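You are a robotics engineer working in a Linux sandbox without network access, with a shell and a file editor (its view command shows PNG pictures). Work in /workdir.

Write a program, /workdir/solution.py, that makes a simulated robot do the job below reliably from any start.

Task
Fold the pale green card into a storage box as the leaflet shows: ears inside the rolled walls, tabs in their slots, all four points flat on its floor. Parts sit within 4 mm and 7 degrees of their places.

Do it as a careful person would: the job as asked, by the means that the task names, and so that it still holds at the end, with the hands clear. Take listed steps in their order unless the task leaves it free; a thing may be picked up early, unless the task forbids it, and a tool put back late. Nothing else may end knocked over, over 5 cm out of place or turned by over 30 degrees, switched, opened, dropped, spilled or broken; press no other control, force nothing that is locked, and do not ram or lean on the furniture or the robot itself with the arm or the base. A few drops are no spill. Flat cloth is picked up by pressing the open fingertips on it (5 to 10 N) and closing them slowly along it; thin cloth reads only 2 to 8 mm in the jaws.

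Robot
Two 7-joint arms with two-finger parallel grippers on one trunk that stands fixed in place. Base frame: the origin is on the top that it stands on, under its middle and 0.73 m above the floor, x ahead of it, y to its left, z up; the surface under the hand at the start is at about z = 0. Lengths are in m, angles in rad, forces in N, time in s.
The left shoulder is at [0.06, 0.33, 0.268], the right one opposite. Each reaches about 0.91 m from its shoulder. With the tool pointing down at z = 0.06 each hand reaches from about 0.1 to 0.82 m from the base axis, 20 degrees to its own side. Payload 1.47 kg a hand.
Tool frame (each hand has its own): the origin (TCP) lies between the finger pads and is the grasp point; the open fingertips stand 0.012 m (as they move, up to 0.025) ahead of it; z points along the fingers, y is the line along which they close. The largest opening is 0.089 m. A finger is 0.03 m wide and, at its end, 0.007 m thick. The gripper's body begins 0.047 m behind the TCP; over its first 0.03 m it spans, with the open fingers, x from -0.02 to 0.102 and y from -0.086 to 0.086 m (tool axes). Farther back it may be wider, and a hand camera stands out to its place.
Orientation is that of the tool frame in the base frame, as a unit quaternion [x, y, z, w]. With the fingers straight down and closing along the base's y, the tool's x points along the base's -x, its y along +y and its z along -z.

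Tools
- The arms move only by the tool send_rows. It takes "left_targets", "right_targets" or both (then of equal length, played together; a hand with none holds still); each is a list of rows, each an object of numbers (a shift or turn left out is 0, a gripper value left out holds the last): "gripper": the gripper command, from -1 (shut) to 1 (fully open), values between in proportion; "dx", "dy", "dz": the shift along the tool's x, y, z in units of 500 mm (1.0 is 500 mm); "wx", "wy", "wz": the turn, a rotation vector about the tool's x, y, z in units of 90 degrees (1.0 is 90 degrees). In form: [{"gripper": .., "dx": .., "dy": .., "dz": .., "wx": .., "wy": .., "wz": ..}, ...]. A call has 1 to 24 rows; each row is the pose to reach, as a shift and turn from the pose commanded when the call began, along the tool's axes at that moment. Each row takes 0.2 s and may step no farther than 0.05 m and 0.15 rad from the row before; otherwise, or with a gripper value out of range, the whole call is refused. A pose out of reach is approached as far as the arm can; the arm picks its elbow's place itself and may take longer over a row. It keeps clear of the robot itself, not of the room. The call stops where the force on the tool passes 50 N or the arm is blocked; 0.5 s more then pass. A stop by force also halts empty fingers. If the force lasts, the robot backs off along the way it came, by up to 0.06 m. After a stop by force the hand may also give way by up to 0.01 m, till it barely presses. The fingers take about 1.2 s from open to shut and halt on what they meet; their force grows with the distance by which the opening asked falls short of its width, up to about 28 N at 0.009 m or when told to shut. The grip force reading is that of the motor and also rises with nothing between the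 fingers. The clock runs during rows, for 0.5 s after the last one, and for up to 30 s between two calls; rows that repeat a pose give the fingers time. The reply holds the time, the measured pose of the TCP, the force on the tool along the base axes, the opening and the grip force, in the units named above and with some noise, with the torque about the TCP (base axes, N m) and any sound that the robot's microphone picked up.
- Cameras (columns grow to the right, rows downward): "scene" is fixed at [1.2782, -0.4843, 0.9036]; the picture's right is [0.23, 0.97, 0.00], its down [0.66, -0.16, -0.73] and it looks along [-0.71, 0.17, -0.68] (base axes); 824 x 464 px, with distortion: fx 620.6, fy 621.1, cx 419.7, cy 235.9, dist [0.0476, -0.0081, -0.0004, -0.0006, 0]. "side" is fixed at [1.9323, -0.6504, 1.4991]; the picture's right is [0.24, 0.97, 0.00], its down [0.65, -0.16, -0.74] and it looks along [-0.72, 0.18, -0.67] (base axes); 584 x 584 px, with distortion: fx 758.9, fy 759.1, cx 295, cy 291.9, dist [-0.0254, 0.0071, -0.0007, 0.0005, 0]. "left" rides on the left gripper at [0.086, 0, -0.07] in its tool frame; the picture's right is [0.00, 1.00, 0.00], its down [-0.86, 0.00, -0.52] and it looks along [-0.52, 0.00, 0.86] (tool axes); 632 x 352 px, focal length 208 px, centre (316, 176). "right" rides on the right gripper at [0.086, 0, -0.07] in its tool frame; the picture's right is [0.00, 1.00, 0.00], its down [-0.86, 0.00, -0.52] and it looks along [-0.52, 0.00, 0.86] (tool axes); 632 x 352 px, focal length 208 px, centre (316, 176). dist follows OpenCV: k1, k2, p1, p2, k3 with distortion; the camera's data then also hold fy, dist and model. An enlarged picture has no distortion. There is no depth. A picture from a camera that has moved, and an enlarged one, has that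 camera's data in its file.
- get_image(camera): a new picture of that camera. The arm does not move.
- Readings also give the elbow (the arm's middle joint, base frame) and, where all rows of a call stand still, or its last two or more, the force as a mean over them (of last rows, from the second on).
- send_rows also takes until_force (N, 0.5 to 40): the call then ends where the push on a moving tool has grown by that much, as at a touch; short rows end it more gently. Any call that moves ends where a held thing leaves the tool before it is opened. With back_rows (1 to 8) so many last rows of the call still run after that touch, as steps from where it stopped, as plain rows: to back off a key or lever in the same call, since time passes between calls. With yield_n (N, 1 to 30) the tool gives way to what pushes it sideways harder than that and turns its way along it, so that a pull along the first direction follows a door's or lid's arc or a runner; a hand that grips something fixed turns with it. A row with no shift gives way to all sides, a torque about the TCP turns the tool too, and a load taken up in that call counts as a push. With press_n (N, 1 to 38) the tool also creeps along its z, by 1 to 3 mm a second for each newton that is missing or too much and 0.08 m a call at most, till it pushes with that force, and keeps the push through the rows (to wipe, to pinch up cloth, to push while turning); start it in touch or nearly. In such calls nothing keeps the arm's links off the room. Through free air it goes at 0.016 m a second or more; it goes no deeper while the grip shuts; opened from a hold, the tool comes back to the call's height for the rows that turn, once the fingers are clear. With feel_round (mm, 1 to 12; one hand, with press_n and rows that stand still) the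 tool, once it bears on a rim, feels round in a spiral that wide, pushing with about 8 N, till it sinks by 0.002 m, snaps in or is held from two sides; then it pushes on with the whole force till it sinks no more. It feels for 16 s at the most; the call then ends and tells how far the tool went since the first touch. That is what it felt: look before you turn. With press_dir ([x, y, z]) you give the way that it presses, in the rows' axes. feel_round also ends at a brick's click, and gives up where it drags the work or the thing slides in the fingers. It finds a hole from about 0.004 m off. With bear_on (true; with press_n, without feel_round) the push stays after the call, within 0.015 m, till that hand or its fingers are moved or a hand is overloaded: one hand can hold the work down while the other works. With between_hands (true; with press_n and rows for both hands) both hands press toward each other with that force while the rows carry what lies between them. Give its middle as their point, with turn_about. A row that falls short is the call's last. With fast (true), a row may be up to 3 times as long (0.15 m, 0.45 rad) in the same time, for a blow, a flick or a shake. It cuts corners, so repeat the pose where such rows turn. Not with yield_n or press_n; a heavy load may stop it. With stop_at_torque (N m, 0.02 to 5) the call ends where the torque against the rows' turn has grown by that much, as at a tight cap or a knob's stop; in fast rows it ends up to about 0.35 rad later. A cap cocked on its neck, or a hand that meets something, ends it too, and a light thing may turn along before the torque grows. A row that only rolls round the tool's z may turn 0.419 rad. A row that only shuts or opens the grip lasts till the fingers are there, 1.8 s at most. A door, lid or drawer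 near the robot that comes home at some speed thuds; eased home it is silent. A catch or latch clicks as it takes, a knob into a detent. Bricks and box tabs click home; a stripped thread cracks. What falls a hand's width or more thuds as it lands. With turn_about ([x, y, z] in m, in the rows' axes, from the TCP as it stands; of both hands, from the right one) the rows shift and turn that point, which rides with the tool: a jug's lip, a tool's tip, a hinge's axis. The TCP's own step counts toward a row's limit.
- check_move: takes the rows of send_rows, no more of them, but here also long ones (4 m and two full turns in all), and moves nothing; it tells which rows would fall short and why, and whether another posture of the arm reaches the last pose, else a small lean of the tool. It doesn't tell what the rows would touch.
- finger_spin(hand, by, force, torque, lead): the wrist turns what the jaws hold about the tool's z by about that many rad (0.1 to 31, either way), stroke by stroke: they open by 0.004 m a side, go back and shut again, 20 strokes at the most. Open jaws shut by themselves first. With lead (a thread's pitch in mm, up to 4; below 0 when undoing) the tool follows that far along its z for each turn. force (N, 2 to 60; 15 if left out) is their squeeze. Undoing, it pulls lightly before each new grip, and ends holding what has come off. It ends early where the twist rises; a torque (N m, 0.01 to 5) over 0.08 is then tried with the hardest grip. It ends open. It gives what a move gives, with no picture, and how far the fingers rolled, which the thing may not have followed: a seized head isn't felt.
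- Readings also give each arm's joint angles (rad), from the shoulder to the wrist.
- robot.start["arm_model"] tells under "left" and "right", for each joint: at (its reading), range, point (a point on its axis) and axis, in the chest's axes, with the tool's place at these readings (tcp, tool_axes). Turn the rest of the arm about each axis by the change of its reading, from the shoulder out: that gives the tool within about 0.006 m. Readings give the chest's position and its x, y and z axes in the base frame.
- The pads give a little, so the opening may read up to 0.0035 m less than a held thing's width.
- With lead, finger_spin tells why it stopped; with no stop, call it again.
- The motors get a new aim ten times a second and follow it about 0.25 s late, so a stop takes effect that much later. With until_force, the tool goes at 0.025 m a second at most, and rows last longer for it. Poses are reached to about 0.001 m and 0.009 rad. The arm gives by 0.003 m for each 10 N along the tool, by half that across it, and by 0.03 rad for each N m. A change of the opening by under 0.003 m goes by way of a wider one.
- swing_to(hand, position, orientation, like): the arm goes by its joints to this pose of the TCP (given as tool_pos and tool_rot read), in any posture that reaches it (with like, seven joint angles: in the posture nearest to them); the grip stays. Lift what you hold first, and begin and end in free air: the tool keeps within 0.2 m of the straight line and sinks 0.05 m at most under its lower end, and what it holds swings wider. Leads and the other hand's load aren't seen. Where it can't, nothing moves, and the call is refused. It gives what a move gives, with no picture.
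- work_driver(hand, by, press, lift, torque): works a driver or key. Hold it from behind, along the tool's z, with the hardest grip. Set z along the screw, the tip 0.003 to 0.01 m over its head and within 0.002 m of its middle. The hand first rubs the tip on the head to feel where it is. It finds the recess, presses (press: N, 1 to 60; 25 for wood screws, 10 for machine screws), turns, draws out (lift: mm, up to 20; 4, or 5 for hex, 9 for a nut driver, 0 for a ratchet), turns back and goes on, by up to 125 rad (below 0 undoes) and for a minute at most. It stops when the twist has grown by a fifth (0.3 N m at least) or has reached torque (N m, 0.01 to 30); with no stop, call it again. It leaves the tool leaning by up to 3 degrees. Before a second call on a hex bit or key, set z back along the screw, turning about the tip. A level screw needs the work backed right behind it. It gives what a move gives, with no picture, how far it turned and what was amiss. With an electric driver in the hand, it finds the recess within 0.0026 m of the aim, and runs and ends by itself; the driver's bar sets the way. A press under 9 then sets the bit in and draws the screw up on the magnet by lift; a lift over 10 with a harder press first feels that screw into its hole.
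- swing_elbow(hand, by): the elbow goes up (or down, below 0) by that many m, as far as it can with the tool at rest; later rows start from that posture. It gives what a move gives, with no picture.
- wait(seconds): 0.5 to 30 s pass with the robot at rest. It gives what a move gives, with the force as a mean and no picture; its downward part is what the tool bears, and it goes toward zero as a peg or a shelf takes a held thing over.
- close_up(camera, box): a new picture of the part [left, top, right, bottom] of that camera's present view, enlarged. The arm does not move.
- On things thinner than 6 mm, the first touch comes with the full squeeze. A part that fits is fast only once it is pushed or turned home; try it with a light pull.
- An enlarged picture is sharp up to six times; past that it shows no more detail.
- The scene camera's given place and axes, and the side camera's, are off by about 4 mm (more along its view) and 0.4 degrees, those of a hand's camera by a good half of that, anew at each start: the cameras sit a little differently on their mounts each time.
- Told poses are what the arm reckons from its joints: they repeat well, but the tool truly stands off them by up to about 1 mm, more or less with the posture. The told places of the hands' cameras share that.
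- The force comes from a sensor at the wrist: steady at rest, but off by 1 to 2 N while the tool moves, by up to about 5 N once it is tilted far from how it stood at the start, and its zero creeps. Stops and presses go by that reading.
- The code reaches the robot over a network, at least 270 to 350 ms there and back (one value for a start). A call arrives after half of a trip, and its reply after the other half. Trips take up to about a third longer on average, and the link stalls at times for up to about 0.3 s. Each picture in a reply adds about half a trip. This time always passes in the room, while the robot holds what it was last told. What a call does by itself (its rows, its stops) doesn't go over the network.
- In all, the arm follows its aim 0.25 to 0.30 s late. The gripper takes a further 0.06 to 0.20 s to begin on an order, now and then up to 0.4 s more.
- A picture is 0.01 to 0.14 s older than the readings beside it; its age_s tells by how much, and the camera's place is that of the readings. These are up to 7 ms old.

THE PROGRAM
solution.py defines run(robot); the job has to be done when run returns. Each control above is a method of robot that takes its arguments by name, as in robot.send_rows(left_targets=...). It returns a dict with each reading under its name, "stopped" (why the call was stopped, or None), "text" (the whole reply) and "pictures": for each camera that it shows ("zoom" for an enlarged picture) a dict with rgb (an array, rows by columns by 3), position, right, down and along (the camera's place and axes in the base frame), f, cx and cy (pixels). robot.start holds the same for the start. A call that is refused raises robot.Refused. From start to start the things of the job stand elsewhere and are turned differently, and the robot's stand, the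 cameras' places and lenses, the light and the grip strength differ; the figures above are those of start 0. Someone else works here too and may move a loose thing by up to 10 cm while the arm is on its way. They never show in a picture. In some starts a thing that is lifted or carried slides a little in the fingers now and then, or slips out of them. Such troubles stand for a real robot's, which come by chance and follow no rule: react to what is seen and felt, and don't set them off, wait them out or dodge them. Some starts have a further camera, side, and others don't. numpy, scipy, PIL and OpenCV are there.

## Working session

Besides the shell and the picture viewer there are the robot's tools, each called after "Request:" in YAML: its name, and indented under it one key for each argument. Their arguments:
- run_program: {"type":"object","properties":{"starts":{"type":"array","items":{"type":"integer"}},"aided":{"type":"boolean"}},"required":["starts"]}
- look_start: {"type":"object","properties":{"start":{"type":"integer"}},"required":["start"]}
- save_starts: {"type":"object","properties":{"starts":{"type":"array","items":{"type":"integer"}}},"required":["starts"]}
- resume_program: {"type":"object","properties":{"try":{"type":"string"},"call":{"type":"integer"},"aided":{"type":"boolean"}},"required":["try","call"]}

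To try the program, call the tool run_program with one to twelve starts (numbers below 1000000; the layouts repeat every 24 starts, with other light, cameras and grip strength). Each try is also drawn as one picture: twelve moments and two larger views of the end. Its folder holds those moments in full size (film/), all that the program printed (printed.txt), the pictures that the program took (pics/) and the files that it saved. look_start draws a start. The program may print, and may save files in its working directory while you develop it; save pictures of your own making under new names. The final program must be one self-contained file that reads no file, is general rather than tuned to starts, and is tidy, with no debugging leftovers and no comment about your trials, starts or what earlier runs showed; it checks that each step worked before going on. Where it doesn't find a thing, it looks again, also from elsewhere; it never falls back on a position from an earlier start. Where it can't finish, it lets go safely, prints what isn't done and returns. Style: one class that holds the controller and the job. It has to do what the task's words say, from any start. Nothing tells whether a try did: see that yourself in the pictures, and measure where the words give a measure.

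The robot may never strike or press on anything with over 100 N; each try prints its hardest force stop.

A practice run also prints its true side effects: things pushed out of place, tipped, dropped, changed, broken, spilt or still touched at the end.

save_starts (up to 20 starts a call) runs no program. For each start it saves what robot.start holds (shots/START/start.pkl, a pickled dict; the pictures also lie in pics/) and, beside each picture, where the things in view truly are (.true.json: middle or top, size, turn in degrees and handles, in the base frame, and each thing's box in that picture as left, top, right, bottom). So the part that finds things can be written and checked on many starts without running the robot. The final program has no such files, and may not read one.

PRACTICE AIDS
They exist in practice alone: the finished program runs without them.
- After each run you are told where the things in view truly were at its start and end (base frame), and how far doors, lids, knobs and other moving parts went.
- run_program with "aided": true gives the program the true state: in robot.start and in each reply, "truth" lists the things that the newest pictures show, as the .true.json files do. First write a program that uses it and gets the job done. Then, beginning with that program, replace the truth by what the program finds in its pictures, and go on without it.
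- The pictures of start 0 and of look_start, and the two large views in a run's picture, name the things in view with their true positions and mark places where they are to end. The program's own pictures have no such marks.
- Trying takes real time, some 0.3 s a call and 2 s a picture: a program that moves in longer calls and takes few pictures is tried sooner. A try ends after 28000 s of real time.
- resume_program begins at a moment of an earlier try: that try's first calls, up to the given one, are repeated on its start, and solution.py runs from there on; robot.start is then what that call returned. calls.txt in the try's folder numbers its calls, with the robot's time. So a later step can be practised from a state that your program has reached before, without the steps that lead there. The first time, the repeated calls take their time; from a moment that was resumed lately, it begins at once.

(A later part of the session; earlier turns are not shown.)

```bash
cd /workdir; ls; ls dev runs | head -120
```

```text
dev
pics
runs
shots
solution.py
start0
summ.py
dev:
b.sh
chainsim.py
e1.py
e10.py
e11.py
e12.py
e13.py
e14.py
e15.py
e16.py
e17.py
e18.py
e19.py
e2.py
e20.py
e21.py
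e22.py
e23.py
e24.py
e25.py
e3.py
e4.py
e5.py
e6.py
e7.py
e8.py
e9.py
geo.py
kin.py
lib0.py
mont.py
rect.py

runs:
003_start0
004_start3
005_start2
006_start2
007_start2
008_start2
009_start2
010_start2
011_start10
012_start1
013_start1
014_start1
015_start1
016_start1
017_start1
018_start1
019_start1
020_start1
021_start1
022_start1
023_start1
024_start1
025_start1
026_start1
027_start1
028_start1
029_start1
030_start1
031_start1
032_start1
033_start1
034_start1
035_start1
036_start1
037_start1
038_start1
```

```bash
cd /workdir; cat dev/lib0.py; cat dev/b.sh; for e in e14 e20 e21 e24 e25 e23; do echo "#### $e"; cat dev/$e.py; done
```

```text
import numpy as np, cv2, pickle
from scipy.spatial.transform import Rotation as Rot, Slerp
np.set_printoptions(precision=4, suppress=True, linewidth=160)
UP=np.array([0,0,1.])
def unit(v):
    v=np.asarray(v,float); return v/np.linalg.norm(v)
def frame(z,x):
    z=unit(z); x=unit(np.asarray(x,float)-np.dot(x,z)*z)
    return np.column_stack([x,np.cross(z,x),z])
def rotv(v): return Rot.from_rotvec(v).as_matrix()
def logm(R): return Rot.from_matrix(R).as_rotvec()
def rz(a): return rotv([0,0,a])
D=np.radians
class Bot:
    def __init__(s,robot):
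        s.r=robot; s.last=robot.start; s.cmd={}; s.n=0; s.truth={}; s.cams={}
        s.note(robot.start)
        for h in ('left','right'): s.sync(h)
    def meas(s,h):
        return np.array(s.last[h+'_tool_pos']), Rot.from_quat(s.last[h+'_tool_rot']).as_matrix()
    def sync(s,h): s.cmd[h]=s.meas(h)
    def note(s,rep):
        if 'left_tool_pos' in rep or 'right_tool_pos' in rep: s.last={**s.last,**rep}
        tr=rep.get('truth')
        if tr:
            if isinstance(tr,dict): tr=tr.get('things',tr)
            s.seen={t['name'].replace('pale green storage box','').strip() or 'floor':t for t in tr}
            s.truth.update(s.seen)
        return rep
    def call(s,name,**kw):
        s.n+=1
        rep=s.note(getattr(s.r,name)(**kw))
        ex=[l for l in rep['text'].split('\n') if l and not l.startswith(('time_s','left_','right_','chest','left joints allow','right joints allow')) and 'cx and cy' not in l]
        ex=[l for l in ex if l!='taken' and 'by as much as was asked' not in l]
        if ex: print(f'<{s.n}>',' | '.join(ex)[:400])
        return rep
    def row(s,h,p,R,g):
        p0,R0=s.cmd[h]
        d=R0.T@(p-p0)/0.5; w=logm(R0.T@R)/(np.pi/2)
        r=dict(dx=d[0],dy=d[1],dz=d[2],wx=w[0],wy=w[1],wz=w[2])
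        if g is not None: r['gripper']=g
        return {k:float(v) for k,v in r.items()}
    def dense(s,h,way,step,turn):
        out=[]; p0,R0=s.cmd[h]
        for w in way:
            p,R=np.asarray(w[0],float),w[1]; g=w[2] if len(w)>2 else None
            dw=logm(R0.T@R)
            n=max(1,int(np.ceil(max(np.linalg.norm(p-p0)/step,np.linalg.norm(dw)/turn)-1e-9)))
            for i in range(1,n+1): out.append((p0+(p-p0)*i/n,R0@rotv(dw*i/n),g))
            p0,R0=p,R
        return out
    def go(s,step=0.04,turn=0.13,left=None,right=None,**kw):
        paths={h:s.dense(h,w,step,turn) for h,w in (('left',left),('right',right)) if w}
        n=max(map(len,paths.values()))
        for h in paths: paths[h]+= [paths[h][-1]]*(n-len(paths[h]))
        for i in range(0,n,24):
            p0s=dict(s.cmd)
            rep=s.call('send_rows',**{h+'_targets':[s.row(h,*w) for w in P[i:i+24]] for h,P in paths.items()},**kw)
            for h,P in paths.items():
                s.cmd[h]=P[i:i+24][-1][:2]
                off=np.linalg.norm(s.meas(h)[0]-s.cmd[h][0])
                if off>0.004 and not rep['stopped'] and 'press_n' not in kw: print('OFF',h,off,s.last[h+'_joint angles'])
                if 'press_n' in kw or (off>0.004 and not rep['stopped']): s.sync(h)
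                elif rep['stopped']:
                    m=s.meas(h)[0]; Q=[p0s[h]]+[w[:2] for w in P[i:i+24]]; best=None
                    for (a,Ra),(c,Rc) in zip(Q,Q[1:]):
                        f=np.clip((m-a)@(c-a)/max((c-a)@(c-a),1e-12),0,1); x=a+f*(c-a); e=np.linalg.norm(x-m)
                        if best is None or e<best[0]: best=(e,x,Ra@rotv(f*logm(Ra.T@Rc)))
                    s.cmd[h]=best[1:]
            if rep['stopped'] or 'out of reach' in rep['text']: break
        return rep
    def mv(s,h,way,**kw): return s.go(**{h:way},**kw)
    def grip(s,h,g): return s.mv(h,[(*s.cmd[h],g)])
    def show(s,h,tag=''):
        p,R=s.meas(h); L=s.last
        print(f"[{s.n}] {tag} {h} t={L['time_s']} err={((p-s.cmd[h][0])*1e3).round(1)} F={L[h+'_force']} o={L[h+'_opening']}")
    def zoom(s,cam,pt,half):
        if cam not in s.cams: s.cams[cam]=s.r.start['pictures'].get(cam) or s.call('get_image',camera=cam)['pictures'][cam]
        c=s.cams[cam]
        v=np.asarray(pt)-c['position']; z=v@c['along']
        u=c['cx']+c['f']*(v@c['right'])/z; w=c['cy']+c['f']*(v@c['down'])/z
        H,W=c['rgb'].shape[:2]; a=c['f']*half/z; b=a*W/H
        box=[int(max(0,u-b)),int(max(0,w-a)),int(min(W,u+b)),int(min(H,w+a))]
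        return s.call('close_up',camera=cam,box=box)
    def hz(s,h,pt,half):
        p,R=s.meas(h); c=p+R@[0.086,0,-0.07]; v=R.T@(np.asarray(pt)-c); z=v@[-.517,0,.856]
        u=316+208*v[1]/z; w=176+208*(v@[-.856,0,-.517])/z; a=max(30,208*half/z); bb=a*632/352
        return s.call('close_up',camera=h,box=[int(max(0,u-bb)),int(max(0,w-a)),int(min(632,u+bb)),int(min(352,w+a))])
    def angles(s,tag=''):
        print(f'[{s.n}] {tag}',{k:t['now'] for k,t in s.seen.items() if 'now' in t and abs(t['now'])>0.5}, {k:s.seen['floor'][k] for k in('centre','yaw','tilt')} if 'floor' in s.seen else '')
def tipof(o): return np.sqrt(.055**2-(o/2-.009)**2)-.0299
def gcmd(o): return float(np.clip(o/0.0888*2-1,-1,1))
ZB=0.009
class KF:
    "card frame: x along the working flap, z up from the board"
    def __init__(s,c,ang):
        s.o=np.array([c[0],c[1],ZB]); s.R=rz(ang); s.ang=ang
    def p(s,x,y,z): return s.o+s.R@np.array([x,y,z])*1e-3
    def v(s,x,y,z): return s.R@np.array([x,y,z],float)
    def inv(s,p): return s.R.T@(np.asarray(p)-s.o)*1e3
    def tool(s,r,z,t,o,side,cam=1,y=0):
        "pose that puts the end of the outer (side=1) / inner (-1) pad or the middle (0) at (r,z); t tilt deg"
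        t=D(t); zt=s.v(-np.sin(t),0,-np.cos(t)); n=s.v(np.cos(t),0,-np.sin(t))
        return s.p(r,y,z)-zt*tipof(o*1e-3)-n*side*o*0.5e-3, frame(zt,s.v(0,cam,0))
def chain(w,be):
    w,be=D(w),D(be); e=lambda a:np.array([np.cos(a),np.sin(a)])
    return np.array([55,1.])+50*e(w)+5*e(w+be/2)+47*e(w+be)
def rod(a,t):
    K=np.array([[0,-a[2],a[1]],[a[2],0,-a[0]],[-a[1],a[0],0]]); return np.eye(3)+np.sin(t)*K+(1-np.cos(t))*K@K
class Arm:
    def __init__(s,h,st):
        m=st['arm_model'][h]; o=np.array(st['chest position'])
        s.q0=np.array(m['at']); s.lim=np.array(m['range']); s.pt=np.array(m['point'])+o
        s.ax=np.array(m['axis']); s.ax/=np.linalg.norm(s.ax,axis=1)[:,None]; s.tcp=np.array(m['tcp'])+o; s.R=np.array(m['tool_axes']).T
    def fk(s,q):
        R=np.eye(3); t=np.zeros(3); pts=[];axs=[]
        for i in range(7):
            pts.append(R@s.pt[i]+t); axs.append(R@s.ax[i])
            r=rod(s.ax[i],q[i]-s.q0[i]); t=t+R@(s.pt[i]-r@s.pt[i]); R=R@r
        return R@s.tcp+t,R@s.R,np.array(pts),np.array(axs)
    def ik(s,p,R,q=None,it=100,up=0.0):
        if q is None:
            d=p-s.pt[0]; q=np.array([np.arctan2(d[1],d[0])*s.ax[0][2],0.5,0,1.6,0,1.0,0])
            Q=s.fk(q)[1]; M=Q.T@R; q[6]=np.arctan2(M[1,0]-M[0,1],M[0,0]+M[1,1])*np.sign(s.ax[6]@s.R[:,2])
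        q=np.array(q,float)
        for _ in range(it):
            P,Q,pts,axs=s.fk(q)
            e=np.r_[p-P,0.3*logm(R@Q.T)]
            J=np.vstack([np.cross(axs,P-pts).T,0.3*axs.T])
            dq=J.T@np.linalg.solve(J@J.T+2e-4*np.eye(6),e)
            if up:
                g=np.r_[np.cross(axs[:3],pts[3]-pts[:3])[:,2],0,0,0,0]; dq+=up*(np.eye(7)-np.linalg.pinv(J)@J)@g
            dq*=min(1,0.3/np.abs(dq).max())
            q=np.clip(q+dq,s.lim[:,0]+0.03,s.lim[:,1]-0.03)
            if np.abs(dq).max()<1e-4: break
        return q,np.linalg.norm(e)
def swing(b,h,p,R):
    q,e=Arm(h,b.r.start).ik(np.array(p),R,up=1.0); print('swing',h,q,round(e,4))
    b.call('swing_to',hand=h,position=list(map(float,p)),orientation=list(map(float,Rot.from_matrix(R).as_quat())),like=list(map(float,q))); b.sync(h); b.cmd[h]=(np.array(p),R)
    print(b.last[h+'_joint angles'])
LOC={'floor':(0,0),'left wall':(80,0),'right wall':(-80,0),'left rim':(107.5,0),'right rim':(-107.5,0),'back wall':(0,-80),'front wall':(0,80),'back rim':(0,-107.5),'front rim':(0,107.5),'left inner wall':(133.5,0),'right inner wall':(-133.5,0),'back inner wall':(0,-133.5),'front inner wall':(0,133.5)}
PIV={'left wall':(55,0),'right wall':(-55,0),'back wall':(0,-55),'front wall':(0,55)}
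def pose(b,turn=0):
    "card frame from truth: x along the 'left' flap, turned by turn deg"
    T=b.seen; A=[];B=[]
    for k,t in T.items():
        side=k.split()[0]
        if k in PIV: A.append(PIV[k]); B.append(t['pivot'])
        flat=all(abs(T.get(side+n,{'now':9})['now'])<1.5 for n in (' wall',)) and abs(t.get('now',0))<1.5
        if k in LOC and (k=='floor' or flat): A.append(LOC[k]); B.append(t['centre'])
    A=np.array([complex(*a) for a in A])*1e-3; B=np.array([complex(*a[:2]) for a in B])
    r=np.sum((B-B.mean())*np.conj(A-A.mean())); r/=abs(r); c=B.mean()-r*A.mean()
    return KF([c.real,c.imag],np.angle(r)+D(turn))
FLIP=rz(np.pi)
def track(arm,q,path):
    "worst joint margin when the path is followed from q"
    m=9; p0,R0=path[0][:2]
    for w in path:
        p,R=w[:2]; dw=logm(R0.T@R); n=int(max(np.linalg.norm(p-p0)/0.05,np.linalg.norm(dw)/0.2))+1
        for i in range(1,n+1):
            q,e=arm.ik(p0+(p-p0)*i/n,R0@rotv(dw*i/n),q,it=12)
            m=min(m,np.minimum(q-arm.lim[:,0],arm.lim[:,1]-q).min() if e<1e-3 else -e)
        p0,R0=p,R
    return m,q
def canon(arm,p,R):
    best=None
    for j7 in (None,-2,2):
        q=None
        if j7 is not None: q=q0.copy(); q[6]=j7
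        q,e=arm.ik(p,R,q,up=1.0)
        if j7 is None: q0=q
        s=e*100+0.1*abs(q[4])+0.1*abs(q[2])
        if best is None or s<best[0]: best=(s,q,e)
        if e<1e-4 and abs(q[2])<0.3: break
    return best[1:]
def travel(b,h,q,p,R):
    arm=Arm(h,b.r.start); q0=np.array(b.last[h+'_joint angles']); n=int(np.abs(q-q0).max()/0.12)+1
    p0,R0=b.cmd[h]; a,Ra=arm.fk(q0)[:2]; way=[]
    for i in range(1,n):
        P,Q=arm.fk(q0+(q-q0)*i/n)[:2]; P=P+(p0-a)*(1-i/n); P[2]=max(P[2],min(p0[2],p[2])); way.append((P,Q))
    b.mv(h,way+[(p,R)],step=0.048,turn=0.145)
    d=np.abs(np.array(b.last[h+'_joint angles'])-q)
    if d.max()>0.35:
        print('posture off',np.array(b.last[h+'_joint angles']).round(2),q.round(2))
        b.call('swing_to',hand=h,position=list(map(float,p)),orientation=list(map(float,Rot.from_matrix(R).as_quat())),like=list(map(float,q))); b.cmd[h]=(np.array(p),R)
def choose(b,h,paths,show=True):
    arm=Arm(h,b.r.start); out=[]; now=np.array(b.last[h+'_joint angles'])
    for i,P in enumerate(paths):
        q,e=canon(arm,*P[0][:2]); m,_=track(arm,q,P); out.append((m if e<1e-3 else -1,i,q))
    m,i,q=max(out,key=lambda o:min(o[0],0.4)-0.01*np.abs(o[2]-now).max())
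    if show: print('choose',[round(float(o[0]),2) for o in out],i,q.round(2))
    travel(b,h,q,*paths[i][0][:2]); return i
def begin(b,h,path,show=True):
    Fs=[np.eye(3),FLIP]
    return Fs[choose(b,h,[[(w[0],w[1]@F) for w in path] for F in Fs],show)]
def top(b,h,pt,z=0.27,tag='',t=25):
    "look down at pt"
    paths=[]
    for a in range(0,360,45):
        r=rz(D(a))[:,0]; R=frame(-UP*np.cos(D(t))+r*np.sin(D(t)),r)
        paths.append([(np.array([pt[0],pt[1],0])-R@[-.517,0,.856]*z-R@[0.086,0,-0.07],R)])
    choose(b,h,paths,show=False); b.call('get_image',camera=h); b.angles(tag)
#!/bin/bash
cat /workdir/dev/lib0.py "$@" > /workdir/solution.py
#### e14
def run(robot):
    b=Bot(robot); W,H='left','right'
    K=KF([0.385,0.436],D(89))
    def fin(r,z,t=0,y=3.5):
        t=D(t); R=frame(K.v(-np.sin(t),0,-np.cos(t)),K.v(1,0,0))
        return K.p(r,y,z)-R[:,2]*0.0244+0.015*R[:,0],R
    def look(tag,x=90,z=60,half=0.11):
        b.zoom('scene',K.p(x,0,z),half); b.angles(tag)
    b.mv(W,[(*fin(210,80,0),-1),fin(210,6,0)])
    b.mv(W,[fin(210,-5,0)],until_force=1.5,step=0.001)
    dz=(b.cmd[W][0]-fin(210,0,0)[0])[2]*1e3; print('dz',dz)
    b.mv(W,[fin(207,dz+3,0)]+[fin(207,dz-0.3,0)]*4+[fin(200.5,dz-0.3,0)]*3,step=0.002)
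    b.mv(W,[fin(x,dz+z) for x,z in ((200.3,2),(200,5),(199.3,10),(198,16),(196,22),(193.5,28),(190.5,34),(189,36),(189,36))],step=0.008); look('curl',x=150,z=20,half=0.07)
    b.mv(W,[fin(196,30),fin(206,25),fin(208,2),fin(208,2)],step=0.01); look('set',x=150,z=20,half=0.07)
    m=9
    b.mv(W,[fin(x-2.5,z-m) for x,z in ((200.5,11),(199.3,20),(197,30),(191.7,45))],step=0.005); look('45',x=150,z=20,half=0.07)
    b.mv(W,[fin(x-2.5,z-m) for x,z in ((184,60),(173.5,75),(158.5,90),(136,105))],step=0.008); look('105')
    b.mv(W,[fin(110,100),fin(85,92)],step=0.01); look('70')
    b.mv(W,[fin(55,86),fin(26,81),fin(26,81)],step=0.01); look('100')
    b.mv(W,[fin(100,100),fin(120,200)]); look('free')
#### e20
def run(robot):
    b=Bot(robot); W,H='left','right'
    K=KF([0.385,0.436],D(89))
    def look(tag,x=110,z=30,half=0.07):
        b.hz(W,K.p(x,0,z),half); b.angles(tag); print('   F',(K.R.T@np.array(b.last[W+'_force'])).round(1),b.last[W+'_opening'])
    p,R=b.cmd[W]; cam=-1
    pad=lambda r,z,o=60: (*K.tool(r,z,0,o,1,cam),gcmd(o*1e-3))
    b.mv(W,[(p+[0,0.005,0.05],R),pad(209,50),pad(209,50),pad(207,12),pad(206,6),pad(206,6)]); print(b.last['left_joint angles'])
    b.mv(W,[pad(*a) for a in ((199,6),(196,12),(191,18),(184,23),(174,22),(166,17),(160,13),(158.5,13))],step=0.004); look('up',x=150)
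    b.mv(W,[pad(158.5,13,o) for o in (50,40,30,20,10) for _ in range(2)]+[pad(157,13,0)]*5); look('pinch',x=150)
    d=12
    e=lambda a:np.array([np.cos(D(a)),np.sin(D(a))])
    at=lambda c:K.tool(c[0],c[1]+d,0,0,0,cam)
    br=lambda a:at(np.array([110,1])+(47-min(1.5,a/10))*e(a))
    b.mv(W,[br(a) for a in range(5,31,5)]+[br(30)]); look('30',x=140)
    b.mv(W,[br(a) for a in range(35,61,5)]+[br(60)]); look('60',x=130)
    b.mv(W,[br(a) for a in range(65,111,5)]+[br(110)]*10); look('110')
    up=lambda a,L=72:at(np.array([55,1])+L*e(a))
    b.mv(W,[up(a,L) for a,L in ((52,62),(60,66),(70,70),(80,72),(90,72),(100,72))],step=0.008); look('w60',x=60,z=40)
    b.mv(W,[up(a,L) for a,L in ((110,72),(120,72),(130,70),(140,66),(150,60))]+[up(150,60)]*8,step=0.008); look('w100',x=30,z=40)
    b.mv(W,[up(a,L) for a,L in ((140,66),(125,72),(110,76),(100,78))],step=0.008)
    p,R=b.cmd[W]
    b.mv(W,[(p,R,gcmd(0.05))]*4+[(p+[0,0,0.07],R)]); look('free',x=50,z=50)
#### e21
def run(robot):
    b=Bot(robot); W,H='left','right'
    K=KF([0.385,0.436],D(89)); cam=-1
    def look(tag,x=110,z=30,half=0.07):
        b.hz(W,K.p(x,0,z),half); b.angles(tag); print('   F',(K.R.T@np.array(b.last[W+'_force'])).round(1),b.last[W+'_opening'])
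    e=lambda a:np.array([np.cos(D(a)),np.sin(D(a))])
    at=lambda c:K.tool(c[0],c[1]+d,0,0,0,cam)
    d=0
    b.mv(W,[at((157,1))],until_force=2,step=0.001); d=(b.cmd[W][0]-at((157,1))[0])[2]*1e3; print('d',d); look('down')
    br=lambda a:at(np.array([110,1])+(47-min(1.5,a/10))*e(a))
    b.mv(W,[br(a) for a in range(5,31,5)]+[br(30)]*2); look('30',x=140)
    b.mv(W,[br(a) for a in range(35,61,5)]+[br(60)]*2); look('60',x=130)
    b.mv(W,[br(a) for a in range(65,111,5)]+[br(110)]*10); look('110')
    up=lambda a,L=72:at(np.array([55,1])+L*e(a))
    b.mv(W,[up(a,L) for a,L in ((52,62),(60,66),(70,70),(80,72),(90,72),(100,72))],step=0.008); look('w60',x=60,z=40)
    b.mv(W,[up(a,L) for a,L in ((110,72),(120,72),(130,70),(140,66),(150,60))]+[up(150,60)]*8,step=0.008); look('w100',x=30,z=40)
    b.mv(W,[up(a,L) for a,L in ((140,66),(125,72),(110,76),(95,82),(85,84))],step=0.008)
    p,R=b.cmd[W]
    b.mv(W,[(p,R,gcmd(0.05))]*4+[(p+[0,0,0.07],R)]); look('free',x=50,z=50)
#### e24
def run(robot):
    b=Bot(robot); W,H='left','right'
    K=KF([0.385,0.436],D(89)); cam=-1; d=8.25
    def look(tag,x=120,z=25,half=0.06):
        b.hz(W,K.p(x,0,z),half); b.angles(tag); p,R=b.meas(W); print('   F',(K.R.T@np.array(b.last[W+'_force'])).round(1),b.last[W+'_opening'],(K.inv(p+R[:,2]*0.0244)-[0,0,d]).round(1))
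    e=lambda a:np.array([np.cos(D(a)),np.sin(D(a))])
    at=lambda c:K.tool(c[0],c[1]+d,0,0,0,cam)
    ar=lambda a,r:at(np.array([105,1])+r*e(a))
    b.mv(W,[ar(a,52+min(a,30)/30) for a in range(5,66,5)]+[ar(65,53)]*3); look('65')
    for a,r in ((68,50),(71,48),(74,46),(77,44),(80,42)):
        b.mv(W,[ar(a,r)]*4,step=0.002); look(f'{a} {r}')
#### e25
def run(robot):
    b=Bot(robot); W,H='left','right'
    K=KF([0.386,0.436],D(89)); cam=-1; d=8.25
    def look(tag,x=30,z=30,half=0.08):
        b.hz(W,K.p(x,0,z),half); b.angles(tag); p,R=b.meas(W); print('   F',(K.R.T@np.array(b.last[W+'_force'])).round(1),b.last[W+'_opening'],b.last[W+'_gripper_force'],K.inv(p+R[:,2]*0.025).round(1))
    e=lambda a:np.array([np.cos(D(a)),np.sin(D(a))])
    at=lambda c:K.tool(c[0],c[1]+d,0,0,0,cam)
    br=lambda a:at(np.array([110,1])+46*e(a))
    b.mv(W,[br(a) for a in (90,95,100,105)]+[br(105)]*5)
    up=lambda a,L=72:at(np.array([55,1])+L*e(a))
    b.mv(W,[up(a,L) for a,L in ((52,65),(60,68),(70,71),(80,72),(90,72),(100,72),(110,72),(120,72),(130,70),(140,66),(150,60))]+[up(150,60)]*8,step=0.008); look('w100',x=30,z=40)
    b.mv(W,[up(a,L) for a,L in ((140,66),(125,72),(110,76),(95,80),(88,81))],step=0.008)
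    p,R=b.cmd[W]
    b.mv(W,[(p,R,gcmd(0.05))]*4+[(p+[0,0,0.07],R)]); look('free',x=50,z=50)
    p,R=b.cmd[H]
    b.mv(H,[(p+[0,0,0.01],R),(p-R[:,2]*0.15+[0,0,0.0],R),(p+[0.0,-0.3,0.2],R)])
    K=KF(b.truth['floor']['centre'],D(89))
    def P(w,a,c):
        q=np.array([55,1])+50*e(w)+5*e(w+a)+40*e(w+a+c)+e(w+a+c-90); return q[0]+np.interp(w+a+c,[165,195],[6,1]),q[1]
    w=lambda r,z,o=88:(*K.tool(r,z,0,o,-1,cam),gcmd(o*1e-3))
    pts=[(110,150),(105,100),(90,90)]+[P(*a) for a in ((53,25,45),(70,30,50),(85,35,60),(92,45,70))]
    b.mv(W,[w(*pts[0])]*3+[w(*p) for p in pts[1:4]],step=0.02); look('touch',x=70,z=70)
    b.mv(W,[w(*p) for p in pts[4:]],step=0.006); look('115')
    r,z=pts[-1]; print(r,z)
    b.mv(W,[w(r,z,o) for o in (80,72,64,56,50,46) for _ in range(2)]); look('46')
    b.mv(W,[w(r,z,58-r) for r,z in ((17,27),(21,22),(25,18),(30,15)) for _ in range(2)]); look('30',x=40,z=15,half=0.05)
    b.mv(W,[w(r,z,57-r) for r,z in ((35,12),(40,11),(44,10)) for _ in range(3)]); look('44',x=40,z=15,half=0.05)
    b.mv(W,[w(r,z,56.5-r) for r,z in ((48,10),) for _ in range(4)]); look('48',x=40,z=15,half=0.05)
    b.mv(W,[w(48,2,8.5)[:2]],until_force=6,step=0.001); look('down',x=40,z=15,half=0.05)
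    b.mv(W,[w(42,8,25)]*4); look('open',x=40,z=15,half=0.05)
    b.mv(W,[w(35,10,45)]*2+[w(35,120,45)]); look('up'); b.zoom('scene',K.p(20,0,20),0.09); b.angles()
#### e23
def run(robot):
    b=Bot(robot); W,H='left','right'
    K=KF([0.385,0.437],D(89)); cam=-1
    def look(tag,x=40,z=25,half=0.05):
        b.hz(W,K.p(x,0,z),half); b.angles(tag); p,R=b.meas(W); print('   F',(K.R.T@np.array(b.last[W+'_force'])).round(1),b.last[W+'_opening'],b.last[W+'_gripper_force'],K.inv(p+R[:,2]*0.025).round(1))
    w=lambda r,z,o=88:(*K.tool(r,z,0,o,-1,cam),gcmd(o*1e-3))
    for z in (8,6,5,4,3,2):
        b.mv(W,[w(46.5,z,12)[:2]]*3); look(f'z{z}')
    b.mv(W,[w(49,3,7)]*4); look('tight')
    b.mv(W,[w(42,8,25)]*4); look('open')
    b.mv(W,[w(35,10,45)]*2+[w(35,120,45)]); look('up',half=0.08)
```

```bash
cd /workdir; cat runs/038_start1/printed.txt | tail -40; tail -20 runs/038_start1/calls.txt; ls runs/038_start1 runs/038_start1/pics | tail -40
```

```text
[2] z8 {'left inner wall': 133.4, 'left wall': 86.4, 'left rim': 40.7, 'left point': -74.2, 'left near ear': 0.7, 'left far ear': 0.7} {'centre': [0.385, 0.437, 0.01], 'yaw': -91.0, 'tilt': 0}
   F [0.2 0.8 2.2] 0.0116 0.5 [53.  -0.2  8.5]
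[4] z6 {'left inner wall': 129.2, 'left wall': 89.5, 'left rim': 45.2, 'left point': -78.6, 'left near ear': 0.7, 'left far ear': 0.7} {'centre': [0.385, 0.437, 0.01], 'yaw': -91.0, 'tilt': 0}
   F [-0.8  0.3  5.3] 0.0143 1.5 [52.9 -0.5  7.5]
[6] z5 {'left inner wall': 127.4, 'left wall': 91.4, 'left rim': 47.6, 'left point': -81.5, 'left near ear': 0.7, 'left far ear': 0.7} {'centre': [0.385, 0.437, 0.01], 'yaw': -91.0, 'tilt': 0}
   F [0.3 2.2 6.7] 0.0124 0.1 [52.2 -0.3  7. ]
[8] z4 {'left inner wall': 124.0, 'left wall': 92.2, 'left rim': 51.3, 'left point': -83.2, 'left near ear': 0.7, 'left far ear': 0.7} {'centre': [0.385, 0.437, 0.01], 'yaw': -91.0, 'tilt': 0}
   F [-0.3  1.5  6.9] 0.0124 0.7 [52.6 -0.4  6.8]
[10] z3 {'left inner wall': 117.8, 'left wall': 93.0, 'left rim': 58.0, 'left point': -85.3, 'left near ear': 0.7, 'left far ear': 0.7} {'centre': [0.385, 0.437, 0.01], 'yaw': -91.0, 'tilt': 0}
   F [-0.3  1.3  8.1] 0.0124 0.0 [52.8 -0.4  6.2]
[12] z2 {'left wall': 93.2, 'left inner wall': 108.5, 'left rim': 67.9, 'left point': -87.0, 'left near ear': 0.7, 'left far ear': 0.7} {'centre': [0.385, 0.437, 0.01], 'yaw': -91.0, 'tilt': 0}
   F [-1.3  1.8  8.8] 0.0127 0.8 [53.1 -0.5  5.3]
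[14] tight {'left inner wall': 104.0, 'left wall': 89.0, 'left rim': 75.0, 'left point': -85.6, 'left near ear': 0.7, 'left far ear': 0.7} {'centre': [0.385, 0.437, 0.01], 'yaw': -91.0, 'tilt': 0}
   F [-0.6  0.8  6.9] 0.0076 0.1 [52.8 -0.5  5.1]
[16] open {'left inner wall': 103.9, 'left wall': 81.9, 'left rim': 67.3, 'left point': -67.3, 'left far ear': 0.7, 'left near ear': 0.7} {'centre': [0.385, 0.436, 0.01], 'yaw': -91.0, 'tilt': 0}
   F [ 0.1 -0.2  1.5] 0.0243 0.0 [53.9 -0.1  7.7]
[18] up {'left point': -59.6, 'left inner wall': 78.1, 'left rim': 39.8, 'left wall': 54.5, 'left far ear': 0.7, 'left near ear': 0.7} {'centre': [0.385, 0.436, 0.01], 'yaw': -91.0, 'tilt': 0}
   F [0.4 0.1 0.3] 0.0443 0.0 [ 56.4   0.1 117.9]
52 104.9 s send_rows
53 105.2 s close_up
54 106.8 s send_rows
55 107.1 s close_up
56 109.3 s send_rows
57 109.6 s close_up
58 111.2 s send_rows
59 111.5 s close_up
60 113.1 s send_rows
61 113.4 s close_up
62 115.0 s send_rows
63 115.3 s close_up
64 116.9 s send_rows
65 117.2 s close_up
66 119.2 s send_rows
67 119.5 s close_up
68 121.3 s send_rows
69 121.6 s close_up
70 123.7 s send_rows
71 124.0 s close_up
runs/038_start1:
calls.txt
film
film.png
pics
printed.txt
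solution.py

runs/038_start1/pics:
077_zoom.json
077_zoom.png
079_zoom.json
079_zoom.png
082_zoom.json
082_zoom.png
084_zoom.json
084_zoom.png
086_zoom.json
086_zoom.png
088_zoom.json
088_zoom.png
091_zoom.json
091_zoom.png
093_zoom.json
093_zoom.png
095_zoom.json
095_zoom.png
098_zoom.json
098_zoom.png
```

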